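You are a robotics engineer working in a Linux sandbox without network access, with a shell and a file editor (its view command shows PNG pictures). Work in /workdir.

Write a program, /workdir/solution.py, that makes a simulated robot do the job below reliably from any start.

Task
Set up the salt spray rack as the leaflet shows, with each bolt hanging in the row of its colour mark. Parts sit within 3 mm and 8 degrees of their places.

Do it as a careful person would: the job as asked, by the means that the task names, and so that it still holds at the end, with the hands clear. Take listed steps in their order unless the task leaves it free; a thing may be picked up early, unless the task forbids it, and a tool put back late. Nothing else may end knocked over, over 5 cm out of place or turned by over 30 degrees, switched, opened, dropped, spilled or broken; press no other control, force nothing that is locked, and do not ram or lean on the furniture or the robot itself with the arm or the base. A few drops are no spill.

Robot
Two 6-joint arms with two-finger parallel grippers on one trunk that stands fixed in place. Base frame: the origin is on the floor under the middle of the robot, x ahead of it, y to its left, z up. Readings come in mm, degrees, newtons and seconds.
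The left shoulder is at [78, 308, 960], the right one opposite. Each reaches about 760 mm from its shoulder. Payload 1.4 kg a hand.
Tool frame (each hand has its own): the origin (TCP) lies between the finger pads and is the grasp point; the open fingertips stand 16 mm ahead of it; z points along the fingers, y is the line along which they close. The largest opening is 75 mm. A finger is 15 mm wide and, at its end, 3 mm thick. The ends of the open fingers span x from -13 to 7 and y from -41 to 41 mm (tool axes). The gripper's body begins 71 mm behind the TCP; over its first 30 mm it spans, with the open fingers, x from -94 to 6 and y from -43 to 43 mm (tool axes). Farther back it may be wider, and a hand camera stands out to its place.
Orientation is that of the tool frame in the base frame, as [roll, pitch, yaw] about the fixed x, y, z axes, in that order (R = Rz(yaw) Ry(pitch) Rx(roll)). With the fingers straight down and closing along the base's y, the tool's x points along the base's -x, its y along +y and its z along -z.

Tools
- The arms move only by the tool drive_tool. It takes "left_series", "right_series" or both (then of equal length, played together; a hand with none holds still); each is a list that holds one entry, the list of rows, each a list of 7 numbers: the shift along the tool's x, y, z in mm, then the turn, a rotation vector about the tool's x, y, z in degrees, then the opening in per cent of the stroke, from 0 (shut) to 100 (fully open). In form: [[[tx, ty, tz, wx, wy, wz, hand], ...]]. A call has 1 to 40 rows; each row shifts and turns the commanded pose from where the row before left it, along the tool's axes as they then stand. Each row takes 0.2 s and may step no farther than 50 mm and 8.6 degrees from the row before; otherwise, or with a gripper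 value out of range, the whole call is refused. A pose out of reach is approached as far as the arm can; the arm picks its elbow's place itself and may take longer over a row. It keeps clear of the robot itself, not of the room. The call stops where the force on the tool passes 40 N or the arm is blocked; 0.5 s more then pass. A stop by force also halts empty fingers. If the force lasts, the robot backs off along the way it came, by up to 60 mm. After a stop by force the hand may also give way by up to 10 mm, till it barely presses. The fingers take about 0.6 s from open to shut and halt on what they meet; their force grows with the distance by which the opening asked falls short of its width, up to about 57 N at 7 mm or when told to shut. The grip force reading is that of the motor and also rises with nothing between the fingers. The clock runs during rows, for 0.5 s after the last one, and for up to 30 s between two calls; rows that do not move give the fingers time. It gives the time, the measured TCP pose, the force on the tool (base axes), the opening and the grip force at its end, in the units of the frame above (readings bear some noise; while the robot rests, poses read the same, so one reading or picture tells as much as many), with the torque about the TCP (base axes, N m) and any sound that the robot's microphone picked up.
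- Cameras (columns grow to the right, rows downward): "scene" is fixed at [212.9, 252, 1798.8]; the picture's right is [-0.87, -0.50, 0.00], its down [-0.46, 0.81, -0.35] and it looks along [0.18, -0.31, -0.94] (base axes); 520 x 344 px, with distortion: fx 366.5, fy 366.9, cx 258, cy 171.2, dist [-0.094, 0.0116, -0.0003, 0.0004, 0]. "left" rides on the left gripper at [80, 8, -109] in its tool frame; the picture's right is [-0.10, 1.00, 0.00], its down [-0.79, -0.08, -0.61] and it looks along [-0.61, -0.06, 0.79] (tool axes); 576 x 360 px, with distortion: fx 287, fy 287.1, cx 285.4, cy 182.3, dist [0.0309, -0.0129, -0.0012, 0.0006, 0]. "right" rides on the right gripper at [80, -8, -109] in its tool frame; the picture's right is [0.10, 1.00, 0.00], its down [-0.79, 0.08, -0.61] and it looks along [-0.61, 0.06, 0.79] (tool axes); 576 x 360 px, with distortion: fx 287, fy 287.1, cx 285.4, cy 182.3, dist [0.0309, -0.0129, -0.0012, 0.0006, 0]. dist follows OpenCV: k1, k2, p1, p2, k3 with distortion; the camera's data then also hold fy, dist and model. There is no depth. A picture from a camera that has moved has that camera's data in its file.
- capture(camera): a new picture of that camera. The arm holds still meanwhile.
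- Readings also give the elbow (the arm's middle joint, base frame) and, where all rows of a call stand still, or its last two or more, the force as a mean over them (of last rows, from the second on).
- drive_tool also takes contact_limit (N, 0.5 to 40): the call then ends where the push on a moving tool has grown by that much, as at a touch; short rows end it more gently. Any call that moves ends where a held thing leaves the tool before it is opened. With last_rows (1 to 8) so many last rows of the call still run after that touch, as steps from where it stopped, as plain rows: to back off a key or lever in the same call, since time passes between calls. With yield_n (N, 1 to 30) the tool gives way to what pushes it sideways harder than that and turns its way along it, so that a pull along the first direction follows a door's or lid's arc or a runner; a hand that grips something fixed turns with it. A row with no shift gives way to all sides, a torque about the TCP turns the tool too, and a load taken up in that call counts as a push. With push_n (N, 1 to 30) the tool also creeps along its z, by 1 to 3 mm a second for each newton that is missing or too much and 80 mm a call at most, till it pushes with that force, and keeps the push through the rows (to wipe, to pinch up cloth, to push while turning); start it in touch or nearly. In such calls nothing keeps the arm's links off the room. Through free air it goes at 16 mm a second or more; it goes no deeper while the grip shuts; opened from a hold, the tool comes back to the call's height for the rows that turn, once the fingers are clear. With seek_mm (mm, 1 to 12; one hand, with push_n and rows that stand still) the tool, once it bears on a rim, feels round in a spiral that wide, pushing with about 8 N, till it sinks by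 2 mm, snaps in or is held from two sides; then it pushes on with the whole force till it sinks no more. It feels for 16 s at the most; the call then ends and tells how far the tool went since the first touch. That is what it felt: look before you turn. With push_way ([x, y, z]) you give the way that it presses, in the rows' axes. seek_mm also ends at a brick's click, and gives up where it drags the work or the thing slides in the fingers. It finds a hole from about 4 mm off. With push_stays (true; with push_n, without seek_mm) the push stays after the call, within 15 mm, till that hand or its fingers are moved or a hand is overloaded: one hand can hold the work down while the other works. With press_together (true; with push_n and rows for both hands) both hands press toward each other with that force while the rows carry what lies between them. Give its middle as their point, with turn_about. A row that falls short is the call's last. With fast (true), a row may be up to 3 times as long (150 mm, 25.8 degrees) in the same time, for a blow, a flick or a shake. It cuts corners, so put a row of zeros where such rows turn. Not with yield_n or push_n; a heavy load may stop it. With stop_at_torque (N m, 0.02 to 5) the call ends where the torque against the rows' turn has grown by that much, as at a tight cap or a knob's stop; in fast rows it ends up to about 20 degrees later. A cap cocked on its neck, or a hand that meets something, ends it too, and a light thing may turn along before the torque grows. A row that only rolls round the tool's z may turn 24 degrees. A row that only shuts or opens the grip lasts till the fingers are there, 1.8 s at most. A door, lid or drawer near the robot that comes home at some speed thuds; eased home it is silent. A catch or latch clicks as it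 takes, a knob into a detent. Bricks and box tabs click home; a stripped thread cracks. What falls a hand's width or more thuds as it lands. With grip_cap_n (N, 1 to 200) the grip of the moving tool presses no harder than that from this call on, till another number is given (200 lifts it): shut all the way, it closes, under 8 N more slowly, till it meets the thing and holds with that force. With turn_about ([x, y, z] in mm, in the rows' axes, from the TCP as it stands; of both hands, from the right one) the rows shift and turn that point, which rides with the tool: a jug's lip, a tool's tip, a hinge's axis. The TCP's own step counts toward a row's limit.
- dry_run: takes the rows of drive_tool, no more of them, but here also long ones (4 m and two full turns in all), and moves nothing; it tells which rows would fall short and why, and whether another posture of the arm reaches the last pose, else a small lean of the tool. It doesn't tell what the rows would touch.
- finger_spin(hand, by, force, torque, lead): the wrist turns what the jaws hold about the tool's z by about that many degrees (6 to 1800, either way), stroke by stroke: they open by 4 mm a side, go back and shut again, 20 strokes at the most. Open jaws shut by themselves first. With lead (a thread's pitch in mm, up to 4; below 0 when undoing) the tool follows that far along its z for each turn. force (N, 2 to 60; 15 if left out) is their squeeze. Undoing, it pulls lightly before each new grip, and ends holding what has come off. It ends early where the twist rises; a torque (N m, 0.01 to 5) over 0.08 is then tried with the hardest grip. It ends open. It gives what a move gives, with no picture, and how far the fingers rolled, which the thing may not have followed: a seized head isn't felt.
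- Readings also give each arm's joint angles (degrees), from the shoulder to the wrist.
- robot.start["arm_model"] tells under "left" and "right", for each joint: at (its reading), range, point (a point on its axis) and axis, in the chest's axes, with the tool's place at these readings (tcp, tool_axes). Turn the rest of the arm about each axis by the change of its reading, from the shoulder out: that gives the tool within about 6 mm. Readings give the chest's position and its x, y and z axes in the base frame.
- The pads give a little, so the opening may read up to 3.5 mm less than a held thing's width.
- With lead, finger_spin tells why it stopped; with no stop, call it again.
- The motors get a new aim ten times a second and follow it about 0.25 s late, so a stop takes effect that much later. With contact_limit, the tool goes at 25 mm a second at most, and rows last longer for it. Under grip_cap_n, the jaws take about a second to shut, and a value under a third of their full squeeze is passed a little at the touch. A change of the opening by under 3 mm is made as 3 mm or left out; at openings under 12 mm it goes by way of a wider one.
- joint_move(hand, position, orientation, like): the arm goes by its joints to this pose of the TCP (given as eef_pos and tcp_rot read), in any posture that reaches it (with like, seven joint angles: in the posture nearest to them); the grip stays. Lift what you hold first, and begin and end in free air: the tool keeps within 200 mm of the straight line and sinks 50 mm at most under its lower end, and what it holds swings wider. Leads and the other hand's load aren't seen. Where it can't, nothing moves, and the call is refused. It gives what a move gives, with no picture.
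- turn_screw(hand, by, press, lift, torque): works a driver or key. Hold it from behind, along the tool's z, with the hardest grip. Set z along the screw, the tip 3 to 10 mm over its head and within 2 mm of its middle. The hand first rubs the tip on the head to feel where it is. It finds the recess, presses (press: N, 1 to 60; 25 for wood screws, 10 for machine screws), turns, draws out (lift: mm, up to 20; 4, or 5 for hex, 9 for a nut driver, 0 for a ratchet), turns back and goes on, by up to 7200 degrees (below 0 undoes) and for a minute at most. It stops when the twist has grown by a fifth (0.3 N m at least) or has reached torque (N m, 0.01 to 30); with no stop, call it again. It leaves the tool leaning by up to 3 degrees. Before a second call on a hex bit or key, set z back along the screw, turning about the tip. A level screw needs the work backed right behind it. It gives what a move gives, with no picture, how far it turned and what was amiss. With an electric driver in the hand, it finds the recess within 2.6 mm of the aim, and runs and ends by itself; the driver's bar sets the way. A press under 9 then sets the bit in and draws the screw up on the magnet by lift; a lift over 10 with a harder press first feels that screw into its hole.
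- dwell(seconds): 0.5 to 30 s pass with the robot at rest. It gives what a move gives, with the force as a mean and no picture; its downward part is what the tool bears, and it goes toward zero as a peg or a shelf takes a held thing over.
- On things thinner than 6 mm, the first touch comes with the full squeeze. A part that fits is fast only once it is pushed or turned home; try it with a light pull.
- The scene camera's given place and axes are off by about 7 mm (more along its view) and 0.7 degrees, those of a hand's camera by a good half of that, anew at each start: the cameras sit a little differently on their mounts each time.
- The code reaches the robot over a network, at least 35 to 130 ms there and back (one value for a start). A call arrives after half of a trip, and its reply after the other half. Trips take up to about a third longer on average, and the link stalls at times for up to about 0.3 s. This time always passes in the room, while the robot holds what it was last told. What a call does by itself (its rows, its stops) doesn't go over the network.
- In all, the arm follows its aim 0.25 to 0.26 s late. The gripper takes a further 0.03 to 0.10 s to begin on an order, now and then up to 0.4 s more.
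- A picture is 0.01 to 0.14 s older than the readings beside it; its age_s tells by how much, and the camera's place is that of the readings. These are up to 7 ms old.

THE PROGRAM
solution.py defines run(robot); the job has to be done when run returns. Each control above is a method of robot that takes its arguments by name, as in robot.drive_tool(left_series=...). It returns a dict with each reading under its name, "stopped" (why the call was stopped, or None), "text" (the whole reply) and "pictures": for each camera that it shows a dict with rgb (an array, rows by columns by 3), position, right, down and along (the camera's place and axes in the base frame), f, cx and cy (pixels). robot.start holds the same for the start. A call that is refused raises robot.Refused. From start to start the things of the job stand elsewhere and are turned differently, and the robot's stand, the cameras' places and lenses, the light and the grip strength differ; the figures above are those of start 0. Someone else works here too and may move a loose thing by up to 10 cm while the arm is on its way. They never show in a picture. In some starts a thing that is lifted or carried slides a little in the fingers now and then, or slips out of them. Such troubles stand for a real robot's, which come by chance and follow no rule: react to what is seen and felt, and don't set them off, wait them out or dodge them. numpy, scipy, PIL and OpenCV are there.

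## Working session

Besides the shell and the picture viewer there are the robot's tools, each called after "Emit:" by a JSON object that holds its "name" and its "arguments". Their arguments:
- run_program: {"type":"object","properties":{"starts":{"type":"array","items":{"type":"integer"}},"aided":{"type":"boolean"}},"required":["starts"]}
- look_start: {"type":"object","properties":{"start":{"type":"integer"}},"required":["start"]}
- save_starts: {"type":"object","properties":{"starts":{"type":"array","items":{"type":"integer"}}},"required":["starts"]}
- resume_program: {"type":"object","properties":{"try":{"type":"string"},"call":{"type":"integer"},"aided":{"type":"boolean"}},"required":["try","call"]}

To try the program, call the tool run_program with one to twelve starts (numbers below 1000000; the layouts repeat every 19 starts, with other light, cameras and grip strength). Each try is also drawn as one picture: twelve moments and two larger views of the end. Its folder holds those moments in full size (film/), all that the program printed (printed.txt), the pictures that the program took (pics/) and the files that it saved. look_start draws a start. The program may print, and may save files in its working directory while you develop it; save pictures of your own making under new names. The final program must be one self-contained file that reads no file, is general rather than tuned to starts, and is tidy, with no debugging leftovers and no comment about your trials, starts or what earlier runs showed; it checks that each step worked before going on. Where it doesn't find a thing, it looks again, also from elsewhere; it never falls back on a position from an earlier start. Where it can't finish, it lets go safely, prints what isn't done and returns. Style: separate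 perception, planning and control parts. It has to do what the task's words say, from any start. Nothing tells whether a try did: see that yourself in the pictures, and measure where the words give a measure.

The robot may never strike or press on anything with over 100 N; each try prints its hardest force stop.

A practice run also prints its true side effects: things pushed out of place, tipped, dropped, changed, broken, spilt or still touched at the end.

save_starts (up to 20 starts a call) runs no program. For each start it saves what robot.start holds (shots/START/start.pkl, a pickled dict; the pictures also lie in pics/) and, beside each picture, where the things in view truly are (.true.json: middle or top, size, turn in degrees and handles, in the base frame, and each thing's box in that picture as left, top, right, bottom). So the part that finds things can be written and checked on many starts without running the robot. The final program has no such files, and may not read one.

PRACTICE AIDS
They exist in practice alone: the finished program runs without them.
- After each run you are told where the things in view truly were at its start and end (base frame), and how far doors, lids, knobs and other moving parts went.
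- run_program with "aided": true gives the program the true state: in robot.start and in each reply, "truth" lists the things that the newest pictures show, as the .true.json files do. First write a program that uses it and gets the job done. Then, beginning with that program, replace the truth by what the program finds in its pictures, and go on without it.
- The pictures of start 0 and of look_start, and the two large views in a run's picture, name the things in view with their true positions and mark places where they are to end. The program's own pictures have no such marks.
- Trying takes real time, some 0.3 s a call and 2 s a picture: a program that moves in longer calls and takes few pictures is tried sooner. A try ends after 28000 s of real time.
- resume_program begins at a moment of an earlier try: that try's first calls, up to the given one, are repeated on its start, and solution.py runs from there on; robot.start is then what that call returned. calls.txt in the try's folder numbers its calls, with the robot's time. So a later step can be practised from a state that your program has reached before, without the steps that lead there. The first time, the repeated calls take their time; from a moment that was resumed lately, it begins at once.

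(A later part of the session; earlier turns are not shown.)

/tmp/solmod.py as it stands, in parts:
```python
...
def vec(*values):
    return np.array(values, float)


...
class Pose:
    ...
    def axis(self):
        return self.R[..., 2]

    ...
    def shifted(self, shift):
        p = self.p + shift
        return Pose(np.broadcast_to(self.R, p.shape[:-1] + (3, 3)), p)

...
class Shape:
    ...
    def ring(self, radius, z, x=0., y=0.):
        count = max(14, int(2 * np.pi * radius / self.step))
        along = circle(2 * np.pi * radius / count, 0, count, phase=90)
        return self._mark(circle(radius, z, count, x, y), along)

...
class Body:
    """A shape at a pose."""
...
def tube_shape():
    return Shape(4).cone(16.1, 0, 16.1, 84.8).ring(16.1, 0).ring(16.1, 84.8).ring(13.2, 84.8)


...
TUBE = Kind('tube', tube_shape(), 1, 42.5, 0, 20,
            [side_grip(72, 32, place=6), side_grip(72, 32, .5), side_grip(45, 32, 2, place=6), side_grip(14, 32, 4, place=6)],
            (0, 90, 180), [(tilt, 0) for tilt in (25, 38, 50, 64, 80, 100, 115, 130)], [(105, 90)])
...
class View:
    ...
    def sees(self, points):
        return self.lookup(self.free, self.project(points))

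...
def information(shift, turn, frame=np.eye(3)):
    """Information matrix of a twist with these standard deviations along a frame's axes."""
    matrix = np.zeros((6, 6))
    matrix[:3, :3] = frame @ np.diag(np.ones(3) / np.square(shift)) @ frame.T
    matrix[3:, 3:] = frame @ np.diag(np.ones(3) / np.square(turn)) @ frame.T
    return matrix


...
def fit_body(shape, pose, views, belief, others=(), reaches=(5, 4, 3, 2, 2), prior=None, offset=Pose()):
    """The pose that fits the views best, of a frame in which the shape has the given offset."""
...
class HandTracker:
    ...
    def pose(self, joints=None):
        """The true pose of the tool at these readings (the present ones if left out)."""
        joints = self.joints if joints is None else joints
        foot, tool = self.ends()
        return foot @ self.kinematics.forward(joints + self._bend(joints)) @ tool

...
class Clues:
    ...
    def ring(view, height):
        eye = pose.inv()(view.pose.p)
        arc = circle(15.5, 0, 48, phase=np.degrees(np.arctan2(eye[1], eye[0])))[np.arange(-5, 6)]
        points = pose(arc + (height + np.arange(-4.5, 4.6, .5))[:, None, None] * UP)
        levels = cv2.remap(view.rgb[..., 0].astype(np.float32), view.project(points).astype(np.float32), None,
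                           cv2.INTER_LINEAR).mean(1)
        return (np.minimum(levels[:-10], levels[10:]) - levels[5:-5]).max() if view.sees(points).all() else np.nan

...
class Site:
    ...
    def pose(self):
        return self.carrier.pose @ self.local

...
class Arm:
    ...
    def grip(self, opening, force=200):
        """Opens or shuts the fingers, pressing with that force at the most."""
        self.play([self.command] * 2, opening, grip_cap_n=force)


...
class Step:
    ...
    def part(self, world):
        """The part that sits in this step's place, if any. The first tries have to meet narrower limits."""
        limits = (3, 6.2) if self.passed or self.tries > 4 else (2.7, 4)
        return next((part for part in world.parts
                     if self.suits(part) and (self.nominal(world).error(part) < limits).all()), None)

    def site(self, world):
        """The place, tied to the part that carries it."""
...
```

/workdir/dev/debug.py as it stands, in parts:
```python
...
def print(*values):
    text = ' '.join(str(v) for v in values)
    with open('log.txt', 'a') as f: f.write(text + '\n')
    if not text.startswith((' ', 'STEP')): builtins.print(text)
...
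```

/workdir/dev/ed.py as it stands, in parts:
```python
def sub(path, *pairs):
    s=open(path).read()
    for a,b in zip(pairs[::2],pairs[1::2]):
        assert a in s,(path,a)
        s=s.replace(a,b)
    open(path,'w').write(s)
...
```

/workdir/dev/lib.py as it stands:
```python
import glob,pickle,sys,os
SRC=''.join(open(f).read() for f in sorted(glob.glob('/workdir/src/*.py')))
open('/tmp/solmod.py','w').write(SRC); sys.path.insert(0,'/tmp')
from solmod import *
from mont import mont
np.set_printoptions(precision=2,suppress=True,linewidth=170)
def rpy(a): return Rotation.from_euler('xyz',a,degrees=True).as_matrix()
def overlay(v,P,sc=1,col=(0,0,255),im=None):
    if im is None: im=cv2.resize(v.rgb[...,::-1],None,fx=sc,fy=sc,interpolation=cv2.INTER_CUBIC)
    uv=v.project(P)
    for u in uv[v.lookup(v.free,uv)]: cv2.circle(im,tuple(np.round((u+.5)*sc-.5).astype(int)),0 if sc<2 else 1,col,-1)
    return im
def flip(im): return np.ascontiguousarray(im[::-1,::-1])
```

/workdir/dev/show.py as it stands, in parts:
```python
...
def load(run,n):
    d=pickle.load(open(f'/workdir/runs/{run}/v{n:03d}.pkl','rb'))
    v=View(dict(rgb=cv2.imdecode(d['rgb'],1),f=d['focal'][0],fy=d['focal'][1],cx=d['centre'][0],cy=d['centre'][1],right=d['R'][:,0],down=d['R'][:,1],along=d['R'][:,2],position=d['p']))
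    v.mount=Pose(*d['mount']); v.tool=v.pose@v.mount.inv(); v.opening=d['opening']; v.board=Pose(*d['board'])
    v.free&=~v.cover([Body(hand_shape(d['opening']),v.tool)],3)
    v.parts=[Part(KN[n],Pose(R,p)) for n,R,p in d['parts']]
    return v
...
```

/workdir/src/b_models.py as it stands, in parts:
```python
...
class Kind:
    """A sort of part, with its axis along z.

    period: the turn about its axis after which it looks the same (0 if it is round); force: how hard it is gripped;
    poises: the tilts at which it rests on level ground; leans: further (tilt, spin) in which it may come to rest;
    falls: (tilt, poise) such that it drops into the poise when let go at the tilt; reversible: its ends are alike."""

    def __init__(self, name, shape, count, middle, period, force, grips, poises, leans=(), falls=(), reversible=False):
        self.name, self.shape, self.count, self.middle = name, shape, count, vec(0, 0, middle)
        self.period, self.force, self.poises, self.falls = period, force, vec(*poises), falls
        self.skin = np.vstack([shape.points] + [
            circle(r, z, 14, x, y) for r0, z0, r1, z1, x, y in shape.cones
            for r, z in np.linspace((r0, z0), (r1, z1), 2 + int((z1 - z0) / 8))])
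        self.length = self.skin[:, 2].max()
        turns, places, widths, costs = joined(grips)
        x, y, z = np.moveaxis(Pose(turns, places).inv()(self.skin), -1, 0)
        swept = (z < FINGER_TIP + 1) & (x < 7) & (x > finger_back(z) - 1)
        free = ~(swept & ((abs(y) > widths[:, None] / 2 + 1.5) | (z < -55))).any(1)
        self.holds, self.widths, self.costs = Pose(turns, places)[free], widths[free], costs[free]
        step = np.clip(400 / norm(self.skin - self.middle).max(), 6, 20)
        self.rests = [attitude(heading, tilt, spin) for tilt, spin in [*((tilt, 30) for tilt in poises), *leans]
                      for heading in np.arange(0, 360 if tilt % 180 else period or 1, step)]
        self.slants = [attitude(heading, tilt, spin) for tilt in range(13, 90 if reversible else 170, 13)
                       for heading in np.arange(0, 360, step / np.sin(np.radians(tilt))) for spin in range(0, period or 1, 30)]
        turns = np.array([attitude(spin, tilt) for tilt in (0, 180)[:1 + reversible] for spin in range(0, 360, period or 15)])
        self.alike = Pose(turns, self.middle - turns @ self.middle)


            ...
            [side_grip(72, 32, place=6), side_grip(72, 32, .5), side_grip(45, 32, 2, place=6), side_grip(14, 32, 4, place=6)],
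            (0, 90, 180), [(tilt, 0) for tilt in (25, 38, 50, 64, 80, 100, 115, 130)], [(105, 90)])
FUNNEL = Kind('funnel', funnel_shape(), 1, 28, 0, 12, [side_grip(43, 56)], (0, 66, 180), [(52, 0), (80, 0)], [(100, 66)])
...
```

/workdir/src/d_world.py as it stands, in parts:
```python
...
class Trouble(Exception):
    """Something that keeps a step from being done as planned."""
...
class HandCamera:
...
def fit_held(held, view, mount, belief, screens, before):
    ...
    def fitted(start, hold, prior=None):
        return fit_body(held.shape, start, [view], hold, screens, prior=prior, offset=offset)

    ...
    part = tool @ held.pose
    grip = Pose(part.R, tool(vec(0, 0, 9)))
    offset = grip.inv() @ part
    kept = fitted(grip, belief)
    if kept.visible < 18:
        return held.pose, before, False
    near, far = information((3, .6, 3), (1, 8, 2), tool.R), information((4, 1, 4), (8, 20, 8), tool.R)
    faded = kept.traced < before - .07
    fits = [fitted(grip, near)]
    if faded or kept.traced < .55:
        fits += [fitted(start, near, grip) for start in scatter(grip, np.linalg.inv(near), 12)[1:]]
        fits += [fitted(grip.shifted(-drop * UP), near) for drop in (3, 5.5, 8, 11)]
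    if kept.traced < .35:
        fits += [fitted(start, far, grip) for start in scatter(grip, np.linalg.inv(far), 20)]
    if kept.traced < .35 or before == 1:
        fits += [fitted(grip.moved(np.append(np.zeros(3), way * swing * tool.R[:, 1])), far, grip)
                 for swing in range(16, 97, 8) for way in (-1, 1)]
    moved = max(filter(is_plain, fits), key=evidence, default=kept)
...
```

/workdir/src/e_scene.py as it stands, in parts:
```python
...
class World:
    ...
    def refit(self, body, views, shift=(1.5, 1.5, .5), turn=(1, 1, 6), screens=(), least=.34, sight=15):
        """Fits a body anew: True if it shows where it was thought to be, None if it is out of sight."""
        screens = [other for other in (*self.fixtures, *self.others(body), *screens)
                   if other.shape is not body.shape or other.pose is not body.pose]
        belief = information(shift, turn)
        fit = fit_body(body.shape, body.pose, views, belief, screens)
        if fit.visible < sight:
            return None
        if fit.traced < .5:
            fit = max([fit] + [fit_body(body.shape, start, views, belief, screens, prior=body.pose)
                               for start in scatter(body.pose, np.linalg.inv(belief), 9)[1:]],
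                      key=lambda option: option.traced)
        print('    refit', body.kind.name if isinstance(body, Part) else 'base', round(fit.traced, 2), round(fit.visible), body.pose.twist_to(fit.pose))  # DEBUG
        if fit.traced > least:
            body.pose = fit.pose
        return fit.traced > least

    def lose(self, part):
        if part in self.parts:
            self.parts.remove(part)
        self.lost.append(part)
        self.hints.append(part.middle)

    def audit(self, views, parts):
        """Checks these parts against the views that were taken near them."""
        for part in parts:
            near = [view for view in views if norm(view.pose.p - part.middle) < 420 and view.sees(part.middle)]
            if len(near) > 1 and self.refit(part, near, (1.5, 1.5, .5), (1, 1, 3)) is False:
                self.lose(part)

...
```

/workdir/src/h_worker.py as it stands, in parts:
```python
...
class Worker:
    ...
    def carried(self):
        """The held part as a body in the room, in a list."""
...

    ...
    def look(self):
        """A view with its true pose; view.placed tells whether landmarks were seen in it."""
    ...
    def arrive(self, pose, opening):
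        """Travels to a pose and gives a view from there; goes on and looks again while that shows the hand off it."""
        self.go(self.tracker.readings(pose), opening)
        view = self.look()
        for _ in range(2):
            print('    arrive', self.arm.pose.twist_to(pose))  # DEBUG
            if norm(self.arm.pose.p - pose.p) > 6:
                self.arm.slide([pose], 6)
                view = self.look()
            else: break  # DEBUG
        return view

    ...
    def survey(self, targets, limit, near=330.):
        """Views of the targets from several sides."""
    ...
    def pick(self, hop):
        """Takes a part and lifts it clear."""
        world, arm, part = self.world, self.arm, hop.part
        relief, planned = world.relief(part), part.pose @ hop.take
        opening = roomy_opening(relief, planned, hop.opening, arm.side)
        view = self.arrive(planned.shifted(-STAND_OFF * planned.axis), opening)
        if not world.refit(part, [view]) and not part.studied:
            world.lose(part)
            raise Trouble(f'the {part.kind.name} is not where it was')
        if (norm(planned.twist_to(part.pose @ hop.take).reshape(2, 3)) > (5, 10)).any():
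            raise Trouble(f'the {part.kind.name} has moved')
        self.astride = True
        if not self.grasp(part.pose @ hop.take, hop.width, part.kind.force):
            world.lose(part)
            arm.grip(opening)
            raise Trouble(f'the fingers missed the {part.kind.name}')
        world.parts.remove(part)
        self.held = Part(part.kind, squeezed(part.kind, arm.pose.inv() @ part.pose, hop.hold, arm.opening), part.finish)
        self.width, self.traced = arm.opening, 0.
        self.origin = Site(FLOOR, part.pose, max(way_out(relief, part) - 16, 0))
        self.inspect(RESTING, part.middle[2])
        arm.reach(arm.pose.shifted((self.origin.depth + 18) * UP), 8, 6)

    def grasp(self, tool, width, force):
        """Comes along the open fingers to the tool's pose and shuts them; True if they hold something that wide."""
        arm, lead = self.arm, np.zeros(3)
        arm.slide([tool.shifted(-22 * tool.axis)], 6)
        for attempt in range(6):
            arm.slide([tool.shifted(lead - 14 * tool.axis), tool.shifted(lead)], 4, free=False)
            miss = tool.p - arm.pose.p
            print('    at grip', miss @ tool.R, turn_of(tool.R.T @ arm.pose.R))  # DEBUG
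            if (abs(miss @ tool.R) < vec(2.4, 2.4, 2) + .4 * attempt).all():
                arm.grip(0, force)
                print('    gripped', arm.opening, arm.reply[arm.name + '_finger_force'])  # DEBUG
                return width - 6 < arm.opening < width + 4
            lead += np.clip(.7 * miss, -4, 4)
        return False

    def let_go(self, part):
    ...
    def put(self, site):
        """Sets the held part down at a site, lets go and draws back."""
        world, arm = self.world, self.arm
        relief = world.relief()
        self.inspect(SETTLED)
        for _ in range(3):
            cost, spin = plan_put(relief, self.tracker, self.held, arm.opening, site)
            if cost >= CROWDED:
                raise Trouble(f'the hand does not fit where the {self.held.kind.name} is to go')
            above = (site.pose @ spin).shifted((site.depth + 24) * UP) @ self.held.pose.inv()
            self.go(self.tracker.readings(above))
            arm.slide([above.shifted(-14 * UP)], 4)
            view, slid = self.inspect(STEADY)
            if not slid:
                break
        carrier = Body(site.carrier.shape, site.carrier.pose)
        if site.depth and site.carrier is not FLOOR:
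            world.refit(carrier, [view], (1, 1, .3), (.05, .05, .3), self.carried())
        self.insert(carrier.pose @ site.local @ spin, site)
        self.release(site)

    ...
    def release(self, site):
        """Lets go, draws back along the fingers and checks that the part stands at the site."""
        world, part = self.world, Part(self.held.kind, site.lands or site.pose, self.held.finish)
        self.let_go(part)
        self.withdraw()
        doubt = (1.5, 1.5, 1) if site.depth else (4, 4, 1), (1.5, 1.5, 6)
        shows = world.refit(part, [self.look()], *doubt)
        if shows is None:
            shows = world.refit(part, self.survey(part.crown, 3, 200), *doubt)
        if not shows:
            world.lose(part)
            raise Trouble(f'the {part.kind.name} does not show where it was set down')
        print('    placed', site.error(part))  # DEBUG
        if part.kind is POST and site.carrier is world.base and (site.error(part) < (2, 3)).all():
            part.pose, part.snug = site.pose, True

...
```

```bash
cd /workdir; awk '/look 119 /{f=1} /look 135 /{f=0} f' runs/020_start121/log.txt | grep -v "refit bolt 0.[012]" | cut -c1-200; cd dev; python3 show.py 020_start121 120 121 122 126 127 128 -f
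```

```text
    look 119 r t 668.8 0.54 290 [-0.66  0.18 -0.53 -0.01  0.11  0.05]
    inspect  0.65 0.65 59 59 0.4 [-0.04 -0.08 -0.01  0.05 -0.01 -0.01] [-0.83 -0.04  1.13  0.21  0.03  0.29]
    refit base 0.6 165 [ 0.03 -0.01  0.03 -0.01  0.    0.01]
    hover 4.9 [-1.39 -1.01 59.33 -0.5   0.41  0.13]
    lower 42 [ 0.71 -0.15 40.24 -0.07  0.   -0.1 ] [0.1, -0.2, 1.1]
    lower 27.2 [ 0.14 -0.78 24.11 -0.33  0.2  -0.04] [0.0, 0.1, 1.5]
    lower 11.1 [ 0.27 -0.62  8.46 -0.41  0.3  -0.09] [-1.7, -2.7, 0.3]
    lower 3.9 [ 1.02 -0.65  5.67 -0.24  0.06 -0.06] [4.1, 5.6, -0.1]
    look 120 r t 678.8 0.56 280 [-0.04 -0.08  0.15 -0.09 -0.01  0.09]
    refit bolt 0.63 41 [-0.15  0.41  0.14  0.08 -0.7  -1.52]
    placed [0.7  1.67]
STEP a yellow bolt (-34, 47.0, 781.7) try 1
  hop 14.9 take 7.0 direct 14.9 arm -1 width 26.8 at 55.0 tilt 5 skew 0 goal
    look 121 r t 682.7 0.62 591 [-0.14 -0.52 -0.25 -0.21  0.02  0.02]
    arrive [ 0.72 -0.72  0.04  0.31  0.38  0.27]
a yellow bolt: the bolt is not where it was
STEP a yellow bolt (-34, 47.0, 781.7) try 2
    look 122 r t 685.0 0.58 1004 [ 0.08  0.28 -0.09 -0.07 -0.02 -0.02]
    look 123 r t 688.5 0.59 603 [ 0.17 -0.22  0.22 -0.03  0.02  0.  ]
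    look 124 r t 690.6 0.59 828 [-0.03 -0.18  0.54 -0.03 -0.04 -0.02]
    look 125 r t 692.5 0.61 673 [-0.05 -0.15  0.08 -0.09  0.03  0.01]
    look 126 r t 697.6 0.6 776 [-0.05 -0.32  0.   -0.06 -0.02  0.09]
    refit funnel 0.81 47 [ 0.07 -0.16  0.03 -0.02 -0.06 -0.  ]
    refit bolt 0.6 187 [ 0.16 -0.05  0.06 -0.02 -0.09  0.25]
    refit nut 0.53 189 [-0.13  0.1   0.13 -0.19  0.23  0.25]
    refit nut 0.57 176 [-0.13 -0.01  0.01 -0.15  0.06  0.26]
    refit deck 0.65 437 [-0.06 -0.11 -0.12 -0.13  0.01 -0.03]
    refit bolt 0.6 240 [-0.47 -0.64  0.02 -0.57  0.42  0.37]
  found bolt yellow [ 190.99 -166.46  776.34] [0.01 0.   1.  ]
STEP a yellow bolt (-34, 47.0, 781.7) try 3
  hop 15.1 take 7.2 direct 15.1 arm -1 width 26.8 at 55.0 tilt 6 skew 0 goal
    look 127 r t 700.4 0.64 553 [-0.26 -0.38 -0.33 -0.2   0.08 -0.04]
    arrive [0.94 0.14 1.77 0.46 0.03 0.14]
    at grip [-0.08  1.07  0.94] [-0.14  0.15  0.22]
a yellow bolt: a move was stopped: stopped in row 1 (right hand): the force on the tool passed its limit at 40 N (the readings are from after the stop); the commanded pose is now the measured one
STEP a yellow bolt (-34, 47.0, 781.7) try 4
  hop 19.5 take 11.6 direct 19.5 arm -1 width 26.8 at 55.0 tilt 6 skew 0 goal
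    look 128 r t 708.4 0.63 621 [ 0.46  0.27 -0.15 -0.01 -0.11  0.03]
    arrive [-1.11 -1.44 -0.15 -0.25  0.06  0.27]
    at grip [-1.05  0.62 -0.2 ] [ 0.18  0.38 -0.41]
    gripped 0.0 39.7
a yellow bolt: the fingers missed the bolt
STEP a yellow bolt (-34, 47.0, 781.7) try 5
    look 129 r t 718.7 0.61 888 [ 0.26 -0.23  0.02 -0.05 -0.11  0.1 ]
    look 130 r t 720.9 0.65 593 [ 0.08  0.44  0.2   0.09 -0.04 -0.07]
    look 131 r t 723.2 0.64 467 [ 0.26  0.53 -0.24  0.14 -0.05 -0.08]
    look 132 r t 726.7 0.56 682 [ 0.02 -0.96  0.37 -0.1   0.04  0.06]
    look 133 r t 729.3 0.63 620 [-0.14 -0.03  0.28 -0.03  0.04 -0.06]
    refit bolt 0.61 222 [-0.25  0.22  0.35  0.4   0.6  -1.26]
    refit nut 0.59 167 [ 0.13 -0.28 -0.06 -0.16  0.02 -0.71]
    refit nut 0.59 144 [ 0.28  0.4  -0.14  0.12 -0.05 -0.25]
  examine [ 208. -100.] False bolt 1.22 39 (array([ 209.3 , -108.13,  750.46]), array([0.07, 0.99, 0.07]))
  examine [240.  52.] False None 0.0 0 None
  examine [304. -36.] False None 0.0 0 None
  examine [240. -48.] False None 0.0 0 None
  examine [ 368. -436.] False None 0.0 0 None
  examine [ 248. -332.] False None 0.0 0 None
  examine [272. 192.] False None 0.0 0 None
  examine [380. -36.] False None 0.0 0 None
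  examine [336.  44.] False None 0.0 0 None
  examine [ 384. -484.] False None 0.0 0 None
  examine [268. 252.] False None 0.0 0 None
  examine [240.  52.] True None 0.0 0 None
  examine [304. -36.] True None 0.0 0 None
  examine [240. -48.] True None 0.0 0 None
  found bolt yellow [ 209.3  -108.13  750.89] [0.07 0.99 0.09]
STEP a yellow bolt (-34, 47.0, 781.7) try 6
  hop 72.5 take 24.5 direct 1002.2 arm -1 width 60.0 at 30.0 tilt 7 skew 0 (array([ 187., -513.,  748.]), array([ 0.7 , -0.7 ,  0.09]))
    look 134 r t 742.4 0.58 286 [-0.37 -0.86 -0.32 -0.24  0.02  0.12]
    arrive [ 0.06  0.69 -0.26 -0.01 -0.44 -0.2 ]
a yellow bolt: the bolt is not where it was
STEP a yellow bolt (-34, 47.0, 781.7) try 7
```

View /workdir/v/a.png

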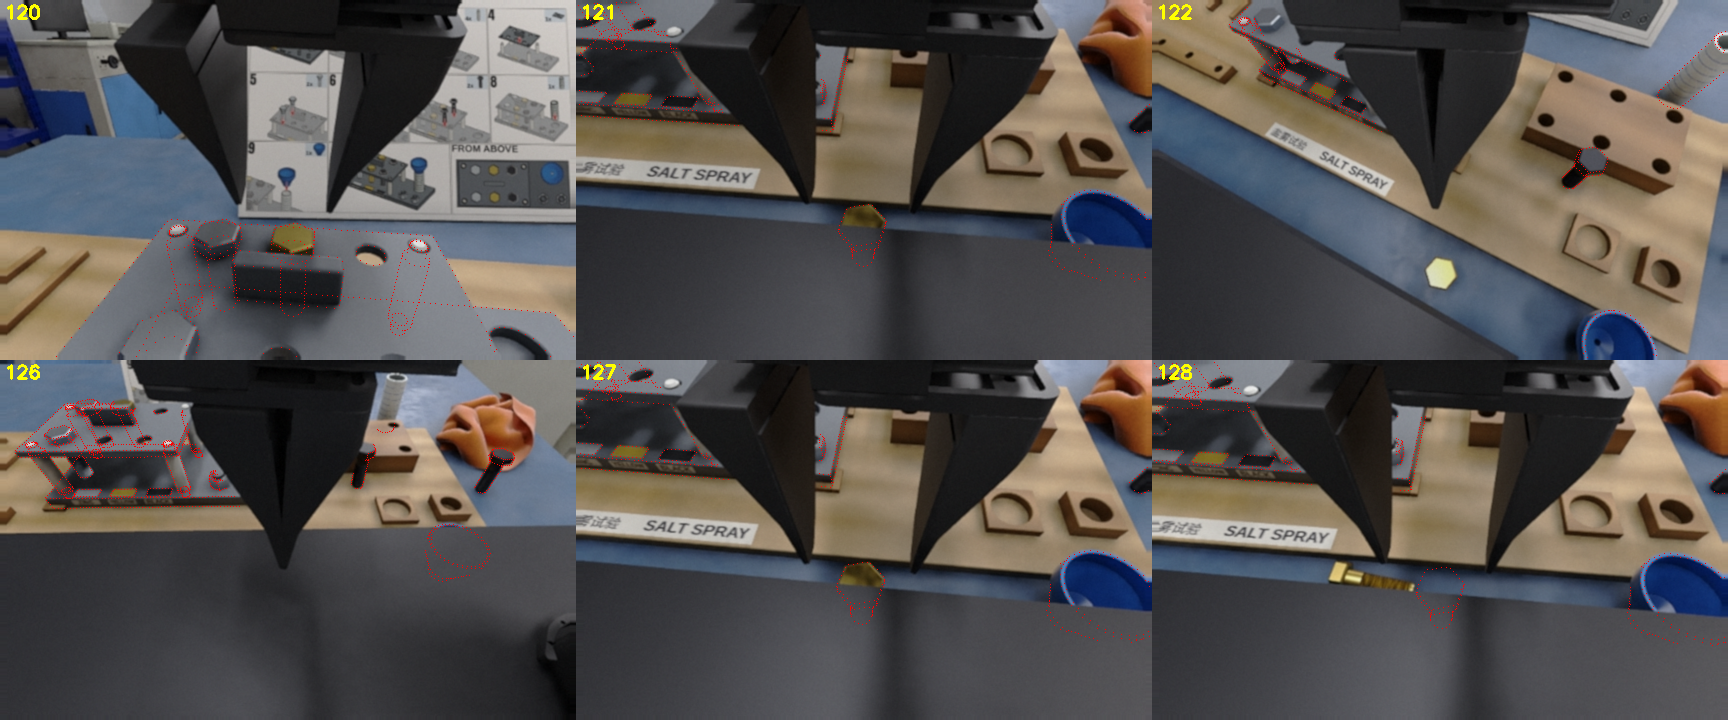

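```bash
cd /workdir; awk '$2>697 && $2<712' runs/020_start121/calls.txt; cat runs/020_start121/printed.txt | head -30; cp solution.py /tmp/keep.py; cat > solution.py <<'EOF'
def run(robot):
    s = robot.start
    print({k: v for k, v in s.items() if k.startswith('right') or k in ('text', 'stopped')})
    for i in range(2):
        r = robot.dwell(seconds=.5)
        print(r['right_wrist_force'], r['right_torque'], r['right_opening'])
    robot.capture(camera='right')
    r = robot.drive_tool(right_series=[[[0,0,0,0,0,0,0]]*2], grip_cap_n=200)
    print(r['text'])
    robot.capture(camera='right')
    robot.capture(camera='scene')
EOF
```

```text
344 697.6 s drive_tool
345 697.6 s capture
346 700.4 s drive_tool
347 700.5 s capture
348 702.0 s drive_tool
349 704.0 s drive_tool
350 704.9 s drive_tool
351 706.7 s drive_tool
352 708.4 s drive_tool
353 708.4 s capture
354 709.9 s drive_tool
a yellow bolt: the bolt is not where it was
a yellow bolt: a move was stopped: stopped in row 1 (right hand): the force on the tool passed its limit at 40 N (the readings are from after the stop); the commanded pose is now the measured one
a yellow bolt: the fingers missed the bolt
a yellow bolt: the bolt is not where it was
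The rack is set up.
```

Emit:
{"name": "resume_program", "arguments": {"try": "020_start121", "call": 349}}

```text
start 121: the program ran to its end; ended at 708 s after 6 calls; force stops 0; side effects: fograck bolt yellow0 is still touched; picture: runs/021_start121/film.png
truly, at the start (base frame, mm): plated sample nut middle [308.0, -172.0, 759.0], turned -109.0 degrees; plated sample nut middle [489.0, -124.0, 759.0], turned 59.0 degrees; rack post middle [280.0, 365.0, 792.0], turned -90.0 degrees; rack post middle [280.0, 313.0, 792.0], turned -90.0 degrees; rack post middle [280.0, 261.0, 792.0], turned -90.0 degrees; rack post middle [280.0, 209.0, 792.0], turned -90.0 degrees; rack deck middle [410.0, 290.0, 775.0], turned -90.0 degrees; zinc sample bolt middle [369.0, -343.0, 782.0], turned -16.0 degrees; zinc sample bolt middle [548.0, -241.0, 750.0], turned 40.0 degrees; yellow sample bolt middle [189.0, -163.0, 770.0], turned 135.0 degrees; yellow sample bolt middle [240.0, -423.0, 770.0], turned -123.0 degrees; black sample bolt middle [337.0, -240.0, 782.0], turned -87.0 degrees; black sample bolt middle [338.0, -417.0, 770.0], turned 128.0 degrees; fog collector tube middle [513.0, -321.0, 782.0], turned 42.0 degrees; fog collector funnel middle [203.0, -312.0, 764.0], turned -15.0 degrees; salt spray rack base middle [360.0, 15.0, 770.0], turned -90.0 degrees
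truly, at the end (base frame, mm): plated sample nut middle [325.0, -59.0, 775.0], turned -90.0 degrees; plated sample nut middle [325.0, -104.0, 775.0], turned -31.0 degrees; rack post middle [404.0, -12.0, 796.0], turned -149.0 degrees; rack post middle [404.0, 137.0, 796.0], turned -121.0 degrees; rack post middle [316.0, -12.0, 796.0], turned -120.0 degrees; rack post middle [316.0, 137.0, 796.0], turned -106.0 degrees; rack deck middle [360.0, 62.0, 839.0], turned -90.0 degrees; zinc sample bolt middle [393.0, 107.0, 812.0], turned 31.0 degrees; zinc sample bolt middle [327.0, 108.0, 812.0], turned 89.0 degrees; yellow sample bolt middle [189.0, -164.0, 770.0], turned 151.0 degrees; yellow sample bolt middle [393.0, 62.0, 812.0], turned -32.0 degrees; black sample bolt middle [337.0, -240.0, 782.0], turned -87.0 degrees; black sample bolt middle [338.0, -417.0, 770.0], turned 128.0 degrees; fog collector tube middle [513.0, -321.0, 782.0], turned 42.0 degrees; fog collector funnel middle [203.0, -312.0, 764.0], turned -15.0 degrees; salt spray rack work board middle [360.0, 15.0, 761.0], turned -90.0 degrees
{'stopped': None, 'text': "time_s: 704.0\nleft_eef_pos: [251.0, 470.2, 1007.6]\nleft_tcp_rot: [-179.8, -0.1, 145.0]\nleft_wrist_force: [0.1, -0.7, -0.5]\nleft_torque: [0.07, 0.01, 0.06]\nleft_opening: 0.0\nleft_finger_force: 37.6\nleft_joint angles: [-32.6, -0.1, 0.0, 98.5, 81.9, 90.0, -67.5]\nleft_elbow: [76.0, 310.0, 1224.0]\nright_eef_pos: [186.6, -158.8, 806.5]\nright_tcp_rot: [179.2, -5.1, 179.8]\nright_wrist_force: [-0.2, 0.6, 2.0]\nright_torque: [-0.1, 0.02, 0.02]\nright_opening: 48.3\nright_finger_force: 0.0\nright_joint angles: [36.9, 8.4, 0.0, 140.7, 34.5, 86.3, 37.0]\nright_elbow: [107.0, -264.9, 1221.1]\nright joints allow a turn about the tool's z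 of: [20.0, -20.0]\nchest position: [0.3, 0.1, 959.9]\nchest axes: [[1.0, 0.0, 0.0], [0.0, 1.0, 0.0], [0.0, 0.0, 1.0]]", 'right_eef_pos': [186.6, -158.8, 806.5], 'right_tcp_rot': [179.2, -5.1, 179.8], 'right_wrist_force': [-0.2, 0.6, 2.0], 'right_torque': [-0.1, 0.02, 0.02], 'right_opening': 48.3, 'right_finger_force': 0.0, 'right_joint angles': [36.9, 8.4, 0.0, 140.7, 34.5, 86.3, 37.0], 'right_elbow': [107.0, -264.9, 1221.1], "right joints allow a turn about the tool's z of": [20.0, -20.0]}
[0.6, 0.3, 2.1] [-0.12, 0.0, -0.05] 48.3
[-0.6, -0.1, 2.1] [-0.05, 0.0, 0.02] 48.3
time_s: 707.4
left_eef_pos: [251.0, 470.1, 1007.6]
left_tcp_rot: [-179.8, -0.1, 145.0]
left_wrist_force: [-0.9, 0.0, -1.3]
left_mean force: [-0.16, -0.13, 0.02]
left_torque: [0.06, 0.0, 0.0]
left_opening: 0.0
left_finger_force: 37.2
left_joint angles: [-32.6, -0.1, 0.0, 98.4, 81.9, 90.0, -67.5]
left_elbow: [76.0, 310.0, 1224.0]
right_eef_pos: [185.7, -158.0, 805.9]
right_tcp_rot: [179.2, -5.2, 179.8]
right_wrist_force: [0.0, -0.5, 2.2]
right_mean force: [0.35, -0.24, 2.46]
right_torque: [-0.03, -0.05, 0.05]
right_opening: 23.4
right_finger_force: 50.9
right_joint angles: [37.0, 8.5, 0.0, 140.7, 34.4, 86.2, 37.2]
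right_elbow: [107.0, -264.0, 1221.0]
right joints allow a turn about the tool's z of: [30.0, -30.0]
chest position: [0.3, 0.1, 959.9]
chest axes: [[1.0, 0.0, 0.0], [0.0, 1.0, 0.0], [0.0, 0.0, 1.0]]
```

```bash
cd /workdir/dev; cat > z1.py <<'EOF'
from show import *
import copy,re,glob
def ringed(step=8,w=.45):
    s=tube_shape(); s.step=step
    for z in 20.5+9*np.arange(7):
        for d in ((-w,w) if w else (0,)): s.ring(16.1,z+d)
    return s
SH={'plain':tube_shape(),'r1':ringed(4,0),'r2':ringed(8,.45)}
for run,ns in (('020_start130',(92,93,94,95,96,97,98,99,100,101,102)),):
    for n in ns:
        v=load(run,n)
        p=[p for p in v.parts if p.kind is TUBE][0]
        scr=[Body(s(),v.board) for s in (table_shape,board_shape,base_shape)]+[q for q in v.parts if q is not p]
        out=[]
        for k,s in SH.items():
            r=[]
            for d in (-9,0,9):
                f=fit_body(s,p.pose.shifted(d*p.pose.axis),[v],information((1.5,1.5,1),(1,1,3)),scr)
                r.append(f'{f.traced:.2f}/{f.visible:.0f}({(f.pose.p-p.pose.p)@p.pose.axis:+.0f})')
            out.append(k+' '+' '.join(r))
        print(n,' | '.join(out))
EOF
python3 z1.py
```

```text
92 plain 0.61/55(-8) 0.79/60(-0) 0.67/59(+8) | r1 0.44/145(-8) 0.51/148(-0) 0.49/140(+10) | r2 0.37/135(-9) 0.45/139(-0) 0.40/132(+9)
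93 plain 0.47/13(-9) 0.55/15(+0) 0.57/18(+9) | r1 0.35/63(-9) 0.35/56(+0) 0.33/65(+9) | r2 0.33/54(-9) 0.34/62(+0) 0.38/64(+9)
94 plain 0.56/28(-8) 0.67/28(+0) 0.67/31(+9) | r1 0.38/85(-9) 0.48/84(+0) 0.48/88(+10) | r2 0.42/96(-9) 0.49/98(+0) 0.49/101(+10)
95 plain 0.52/32(-8) 0.60/31(+0) 0.63/31(+9) | r1 0.44/86(-8) 0.48/87(+0) 0.50/87(+9) | r2 0.45/99(-9) 0.51/101(+0) 0.53/101(+10)
96 plain 0.33/66(-9) 0.40/64(+1) 0.57/61(+10) | r1 0.31/150(-9) 0.34/148(+1) 0.40/145(+10) | r2 0.33/156(-9) 0.39/156(+2) 0.44/156(+10)
97 plain 0.61/51(-9) 0.73/55(-3) 0.81/67(+7) | r1 0.51/129(-11) 0.57/135(-2) 0.68/146(+7) | r2 0.35/133(-11) 0.46/135(-3) 0.57/147(+6)
98 plain 0.65/38(-9) 0.56/46(-0) 0.82/44(+10) | r1 0.59/112(-9) 0.62/116(-0) 0.72/110(+9) | r2 0.45/123(-9) 0.47/128(+0) 0.63/117(+10)
99 plain 0.68/38(-10) 0.54/45(-0) 0.82/44(+10) | r1 0.59/112(-9) 0.62/116(+0) 0.72/110(+9) | r2 0.36/122(-9) 0.46/128(+0) 0.65/117(+10)
100 plain 0.54/38(-10) 0.44/45(-1) 0.62/45(+10) | r1 0.53/112(-9) 0.52/116(+0) 0.65/110(+9) | r2 0.31/122(-9) 0.43/127(+1) 0.57/117(+10)
101 plain 0.55/38(-9) 0.55/38(+0) 0.47/43(+9) | r1 0.49/118(-8) 0.51/112(+1) 0.50/115(+10) | r2 0.25/131(-8) 0.28/123(+0) 0.28/122(+10)
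102 plain 0.39/42(-8) 0.42/46(+1) 0.35/50(+8) | r1 0.32/107(-10) 0.30/122(-0) 0.31/126(+8) | r2 0.27/115(-9) 0.29/132(-0) 0.29/134(+9)
```

```bash
cd /workdir; python3 - <<'EOF'
import glob,re,collections,numpy as np
d=collections.defaultdict(list)
for f in sorted(glob.glob('runs/01[4569]*/log.txt')+glob.glob('runs/020*/log.txt')):
    L=open(f).read().split('\n'); step=None
    for i,l in enumerate(L):
        if l.startswith('STEP'): step=l.split('(')[0].split()[-1]
        if l.startswith('    hover'):
            if L[i-1].startswith('    refit base'):
                w=L[i-1].split(); d[step].append((float(w[2]),int(w[3]),f[5:-8]))
            else: d[step+' none'].append((0,0,f[5:-8]))
for k,v in d.items():
    t=np.array([a[0] for a in v]); print(' ',k,len(v),np.percentile(t,[0,5,25,50,75]).round(2),'vis',np.percentile([a[1] for a in v],[0,5,50]),sorted(v)[:5])
EOF
```

```text
  nut 77 [0.57 0.67 0.72 0.75 0.78] vis [ 93.  144.6 257. ] [(0.57, 245, '014_start108'), (0.63, 225, '015_start100'), (0.65, 206, '016_start110'), (0.65, 214, '015_start110'), (0.67, 242, '020_start125')]
  post 152 [0.63 0.67 0.74 0.77 0.8 ] vis [ 55.   110.55 191.  ] [(0.63, 161, '020_start121'), (0.64, 121, '016_start111'), (0.64, 160, '019_start121'), (0.65, 128, '020_start130'), (0.66, 133, '019_start130')]
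  deck 35 [0.3  0.44 0.55 0.61 0.72] vis [17.  18.7 35. ] [(0.3, 19, '020_start118'), (0.43, 18, '016_start106'), (0.44, 23, '019_start130'), (0.45, 23, '019_start128'), (0.47, 17, '019_start117')]
  bolt 236 [0.47 0.53 0.6  0.64 0.67] vis [ 89.  114.  181.5] [(0.47, 228, '020_start118'), (0.49, 132, '016_start109'), (0.51, 122, '019_start128'), (0.51, 164, '016_start97'), (0.51, 169, '014_start101')]
  tube none 9 [0. 0. 0. 0. 0.] vis [0. 0. 0.] [(0, 0, '014_start101'), (0, 0, '015_start104'), (0, 0, '016_start109'), (0, 0, '016_start111'), (0, 0, '019_start114')]
  tube 36 [0.53 0.62 0.66 0.68 0.7 ] vis [ 40.    42.75 100.  ] [(0.53, 40, '015_start104'), (0.57, 125, '020_start121'), (0.63, 139, '015_start100'), (0.64, 59, '020_start126'), (0.64, 72, '019_start130')]
  funnel none 3 [0. 0. 0. 0. 0.] vis [0. 0. 0.] [(0, 0, '014_start101'), (0, 0, '019_start129'), (0, 0, '020_start121')]
  nut none 8 [0. 0. 0. 0. 0.] vis [0. 0. 0.] [(0, 0, '014_start105'), (0, 0, '014_start98'), (0, 0, '014_start98'), (0, 0, '015_start112'), (0, 0, '019_start117')]
  funnel 35 [0.04 0.27 0.6  0.66 0.7 ] vis [17.  39.9 60. ] [(0.04, 54, '020_start130'), (0.19, 56, '020_start130'), (0.31, 60, '020_start130'), (0.51, 21, '015_start110'), (0.51, 66, '020_start118')]
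  bolt none 23 [0. 0. 0. 0. 0.] vis [0. 0. 0.] [(0, 0, '014_start107'), (0, 0, '015_start110'), (0, 0, '015_start110'), (0, 0, '015_start110'), (0, 0, '015_start110')]
  deck none 7 [0. 0. 0. 0. 0.] vis [0. 0. 0.] [(0, 0, '014_start99'), (0, 0, '014_start99'), (0, 0, '015_start97'), (0, 0, '015_start97'), (0, 0, '015_start97')]
```

```bash
cd /workdir; cp -r src old/src_020; cat dev/ed.py; cd dev; python3 - <<'EOF'
from ed import *
sub('../src/b_models.py',
'''    falls: (tilt, poise) such that it drops into the poise when let go at the tilt; reversible: its ends are alike."""

    def __init__(self, name, shape, count, middle, period, force, grips, poises, leans=(), falls=(), reversible=False):
        self.name, self.shape, self.count, self.middle = name, shape, count, vec(0, 0, middle)
        self.period, self.force, self.poises, self.falls = period, force, vec(*poises), falls
''','''    falls: (tilt, poise) such that it drops into the poise when let go at the tilt; reversible: its ends are alike;
    echoes: shifts along its axis at which a printed ring passes for an end."""

    def __init__(self, name, shape, count, middle, period, force, grips, poises, leans=(), falls=(),
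                 reversible=False, echoes=()):
        self.name, self.shape, self.count, self.middle = name, shape, count, vec(0, 0, middle)
        self.period, self.force, self.poises, self.falls, self.echoes = period, force, vec(*poises), falls, echoes
''',
'''for tilt in (25, 38, 50, 64, 80, 100, 115, 130)], [(105, 90)])''','''for tilt in (25, 38, 50, 64, 80, 100, 115, 130)], [(105, 90)], echoes=(-9, 9))''')
sub('../src/d_world.py',
'''    fits = [fitted(grip, near)]
''','''    fits = [fitted(grip.shifted(shift * grip.axis), near) for shift in (0, *held.kind.echoes)]
''')
sub('../src/e_scene.py',
'''        print('    refit', body''','''        if isinstance(body, Part) and abs(body.pose.axis[2]) < .7:
            echoes = [fit_body(body.shape, fit.pose.shifted(shift * fit.pose.axis), views, belief, screens)
                      for shift in body.kind.echoes]
            fit = max([fit] + [echo for echo in echoes if echo.visible >= sight],
                      key=lambda option: option.traced + .04 * (option is fit))
        print('    refit', body''',
'''        return fit.traced > least
''','''        return bool(fit.traced > least)
''',
'''self.refit(part, near, (1.5, 1.5, .5), (1, 1, 3)) is False:
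''','''self.refit(part, near, turn=(1, 1, 3), screens=self.lost, sight=30) is False:
                print('  audit lost', part.kind.name, part.middle)  # DEBUG
''')
sub('../src/h_worker.py',
'''        if not self.grasp(part.pose @ hop.take, hop.width, part.kind.force):
            world.lose(part)
            arm.grip(opening)
            raise Trouble(f'the fingers missed the {part.kind.name}')
''','''        try:
            self.grasp(part.pose @ hop.take, hop.width, part.kind.force)
        except Trouble:
            world.lose(part)
            arm.grip(opening)
            raise
''',
'''        """Comes along the open fingers to the tool's pose and shuts them; True if they hold something that wide."""''',
'''        """Comes along the open fingers to the tool's pose and shuts them on something that wide."""''',
'''                return width - 6 < arm.opening < width + 4
            lead += np.clip(.7 * miss, -4, 4)
        return False
''','''                if width - 6 < arm.opening < width + 4:
                    return
                break
            lead += np.clip(.7 * miss, -4, 4)
        raise Trouble('the fingers missed the part')
''',
'''            world.refit(carrier, [view], (1, 1, .3), (.05, .05, .3), self.carried())
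''','''            shows = world.refit(carrier, [view], (1, 1, .3), (.05, .05, .3), self.carried(), sight=25)
            if shows is False and site.carrier in world.parts:
                world.lose(site.carrier)
                raise Trouble(f'the {site.carrier.kind.name} is not where it was')
''',
'''        shows = world.refit(part, [self.look()], *doubt)
        if shows is None:
            shows = world.refit(part, self.survey(part.crown, 3, 200), *doubt)
        if not shows:
''','''        view = self.look()
        plain = view.sees(part.pose.p) and world.refit(part, [view], *doubt, least=.45)
        if not plain and not world.refit(part, [view] + self.survey(part.crown, 3, 200), *doubt):
''',
'''        """Lets go, draws back along the fingers and checks that the part stands at the site."""''',
'''        """Lets go, draws back along the fingers and checks that the part stands at the site,
        from several sides unless the first view shows it plainly."""''')
EOF
python3 - <<'EOF'
from show import *
import glob,re,collections
# how often would the part's origin be out of the release view?
c=collections.Counter()
for f in sorted(glob.glob('/workdir/runs/020*/log.txt')+glob.glob('/workdir/runs/019*/log.txt')):
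    L=open(f).read().split('\n'); run=f.split('/')[-2]
    for i,l in enumerate(L):
        if l.startswith('    placed') and L[i-2].startswith('    look'):
            n=int(L[i-2].split()[1]); v=load(run,n); p=v.parts[-1]
            c[p.kind.name,bool(v.sees(p.pose.p))]+=1
print(sorted(c.items()))
EOF
```

```text
def sub(path, *pairs):
    s=open(path).read()
    for a,b in zip(pairs[::2],pairs[1::2]):
        assert a in s,(path,a)
        s=s.replace(a,b)
    open(path,'w').write(s)
def cut(path,start,end,new):
    s=open(path).read(); a=s.index(start); b=s.index(end,a) if end else len(s)
    open(path,'w').write(s[:a]+new+s[b:])
[(('bolt', False), 8), (('bolt', True), 97), (('deck', True), 16), (('funnel', True), 15), (('nut', True), 35), (('post', True), 64), (('tube', False), 5), (('tube', True), 14)]
```

```bash
cd /workdir; diff -r old/src_020 src | head -120; cat dev/build.sh dev/final.sh
```

```text
diff -r old/src_020/b_models.py src/b_models.py
127c127,128
<     falls: (tilt, poise) such that it drops into the poise when let go at the tilt; reversible: its ends are alike."""
---
>     falls: (tilt, poise) such that it drops into the poise when let go at the tilt; reversible: its ends are alike;
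>     echoes: shifts along its axis at which a printed ring passes for an end."""
129c130,131
<     def __init__(self, name, shape, count, middle, period, force, grips, poises, leans=(), falls=(), reversible=False):
---
>     def __init__(self, name, shape, count, middle, period, force, grips, poises, leans=(), falls=(),
>                  reversible=False, echoes=()):
131c133
<         self.period, self.force, self.poises, self.falls = period, force, vec(*poises), falls
---
>         self.period, self.force, self.poises, self.falls, self.echoes = period, force, vec(*poises), falls, echoes
160c162
<             (0, 90, 180), [(tilt, 0) for tilt in (25, 38, 50, 64, 80, 100, 115, 130)], [(105, 90)])
---
>             (0, 90, 180), [(tilt, 0) for tilt in (25, 38, 50, 64, 80, 100, 115, 130)], [(105, 90)], echoes=(-9, 9))
diff -r old/src_020/d_world.py src/d_world.py
199c199
<     fits = [fitted(grip, near)]
---
>     fits = [fitted(grip.shifted(shift * grip.axis), near) for shift in (0, *held.kind.echoes)]
diff -r old/src_020/e_scene.py src/e_scene.py
77a78,82
>         if isinstance(body, Part) and abs(body.pose.axis[2]) < .7:
>             echoes = [fit_body(body.shape, fit.pose.shifted(shift * fit.pose.axis), views, belief, screens)
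>                       for shift in body.kind.echoes]
>             fit = max([fit] + [echo for echo in echoes if echo.visible >= sight],
>                       key=lambda option: option.traced + .04 * (option is fit))
81c86
<         return fit.traced > least
---
>         return bool(fit.traced > least)
93c98,99
<             if len(near) > 1 and self.refit(part, near, (1.5, 1.5, .5), (1, 1, 3)) is False:
---
>             if len(near) > 1 and self.refit(part, near, turn=(1, 1, 3), screens=self.lost, sight=30) is False:
>                 print('  audit lost', part.kind.name, part.middle)  # DEBUG
diff -r old/src_020/h_worker.py src/h_worker.py
131c131,133
<         if not self.grasp(part.pose @ hop.take, hop.width, part.kind.force):
---
>         try:
>             self.grasp(part.pose @ hop.take, hop.width, part.kind.force)
>         except Trouble:
134c136
<             raise Trouble(f'the fingers missed the {part.kind.name}')
---
>             raise
143c145
<         """Comes along the open fingers to the tool's pose and shuts them; True if they hold something that wide."""
---
>         """Comes along the open fingers to the tool's pose and shuts them on something that wide."""
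153c155,157
<                 return width - 6 < arm.opening < width + 4
---
>                 if width - 6 < arm.opening < width + 4:
>                     return
>                 break
155c159
<         return False
---
>         raise Trouble('the fingers missed the part')
188c192,195
<             world.refit(carrier, [view], (1, 1, .3), (.05, .05, .3), self.carried())
---
>             shows = world.refit(carrier, [view], (1, 1, .3), (.05, .05, .3), self.carried(), sight=25)
>             if shows is False and site.carrier in world.parts:
>                 world.lose(site.carrier)
>                 raise Trouble(f'the {site.carrier.kind.name} is not where it was')
234c241,242
<         """Lets go, draws back along the fingers and checks that the part stands at the site."""
---
>         """Lets go, draws back along the fingers and checks that the part stands at the site,
>         from several sides unless the first view shows it plainly."""
239,242c247,249
<         shows = world.refit(part, [self.look()], *doubt)
<         if shows is None:
<             shows = world.refit(part, self.survey(part.crown, 3, 200), *doubt)
<         if not shows:
---
>         view = self.look()
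>         plain = view.sees(part.pose.p) and world.refit(part, [view], *doubt, least=.45)
>         if not plain and not world.refit(part, [view] + self.survey(part.crown, 3, 200), *doubt):
#!/bin/bash
cd /workdir; cat src/*.py dev/debug.py "$@" > solution.py; python -m py_compile solution.py
#!/bin/bash
# builds the program without the debugging lines
cd /workdir; cat src/*.py | grep -v '# DEBUG' > solution.py; python -m py_compile solution.py; python -m pyflakes solution.py 2>/dev/null; wc -l solution.py
```

```bash
cd /workdir; bash dev/build.sh; python3 -c "import solution"
```

```text
(no output)
```

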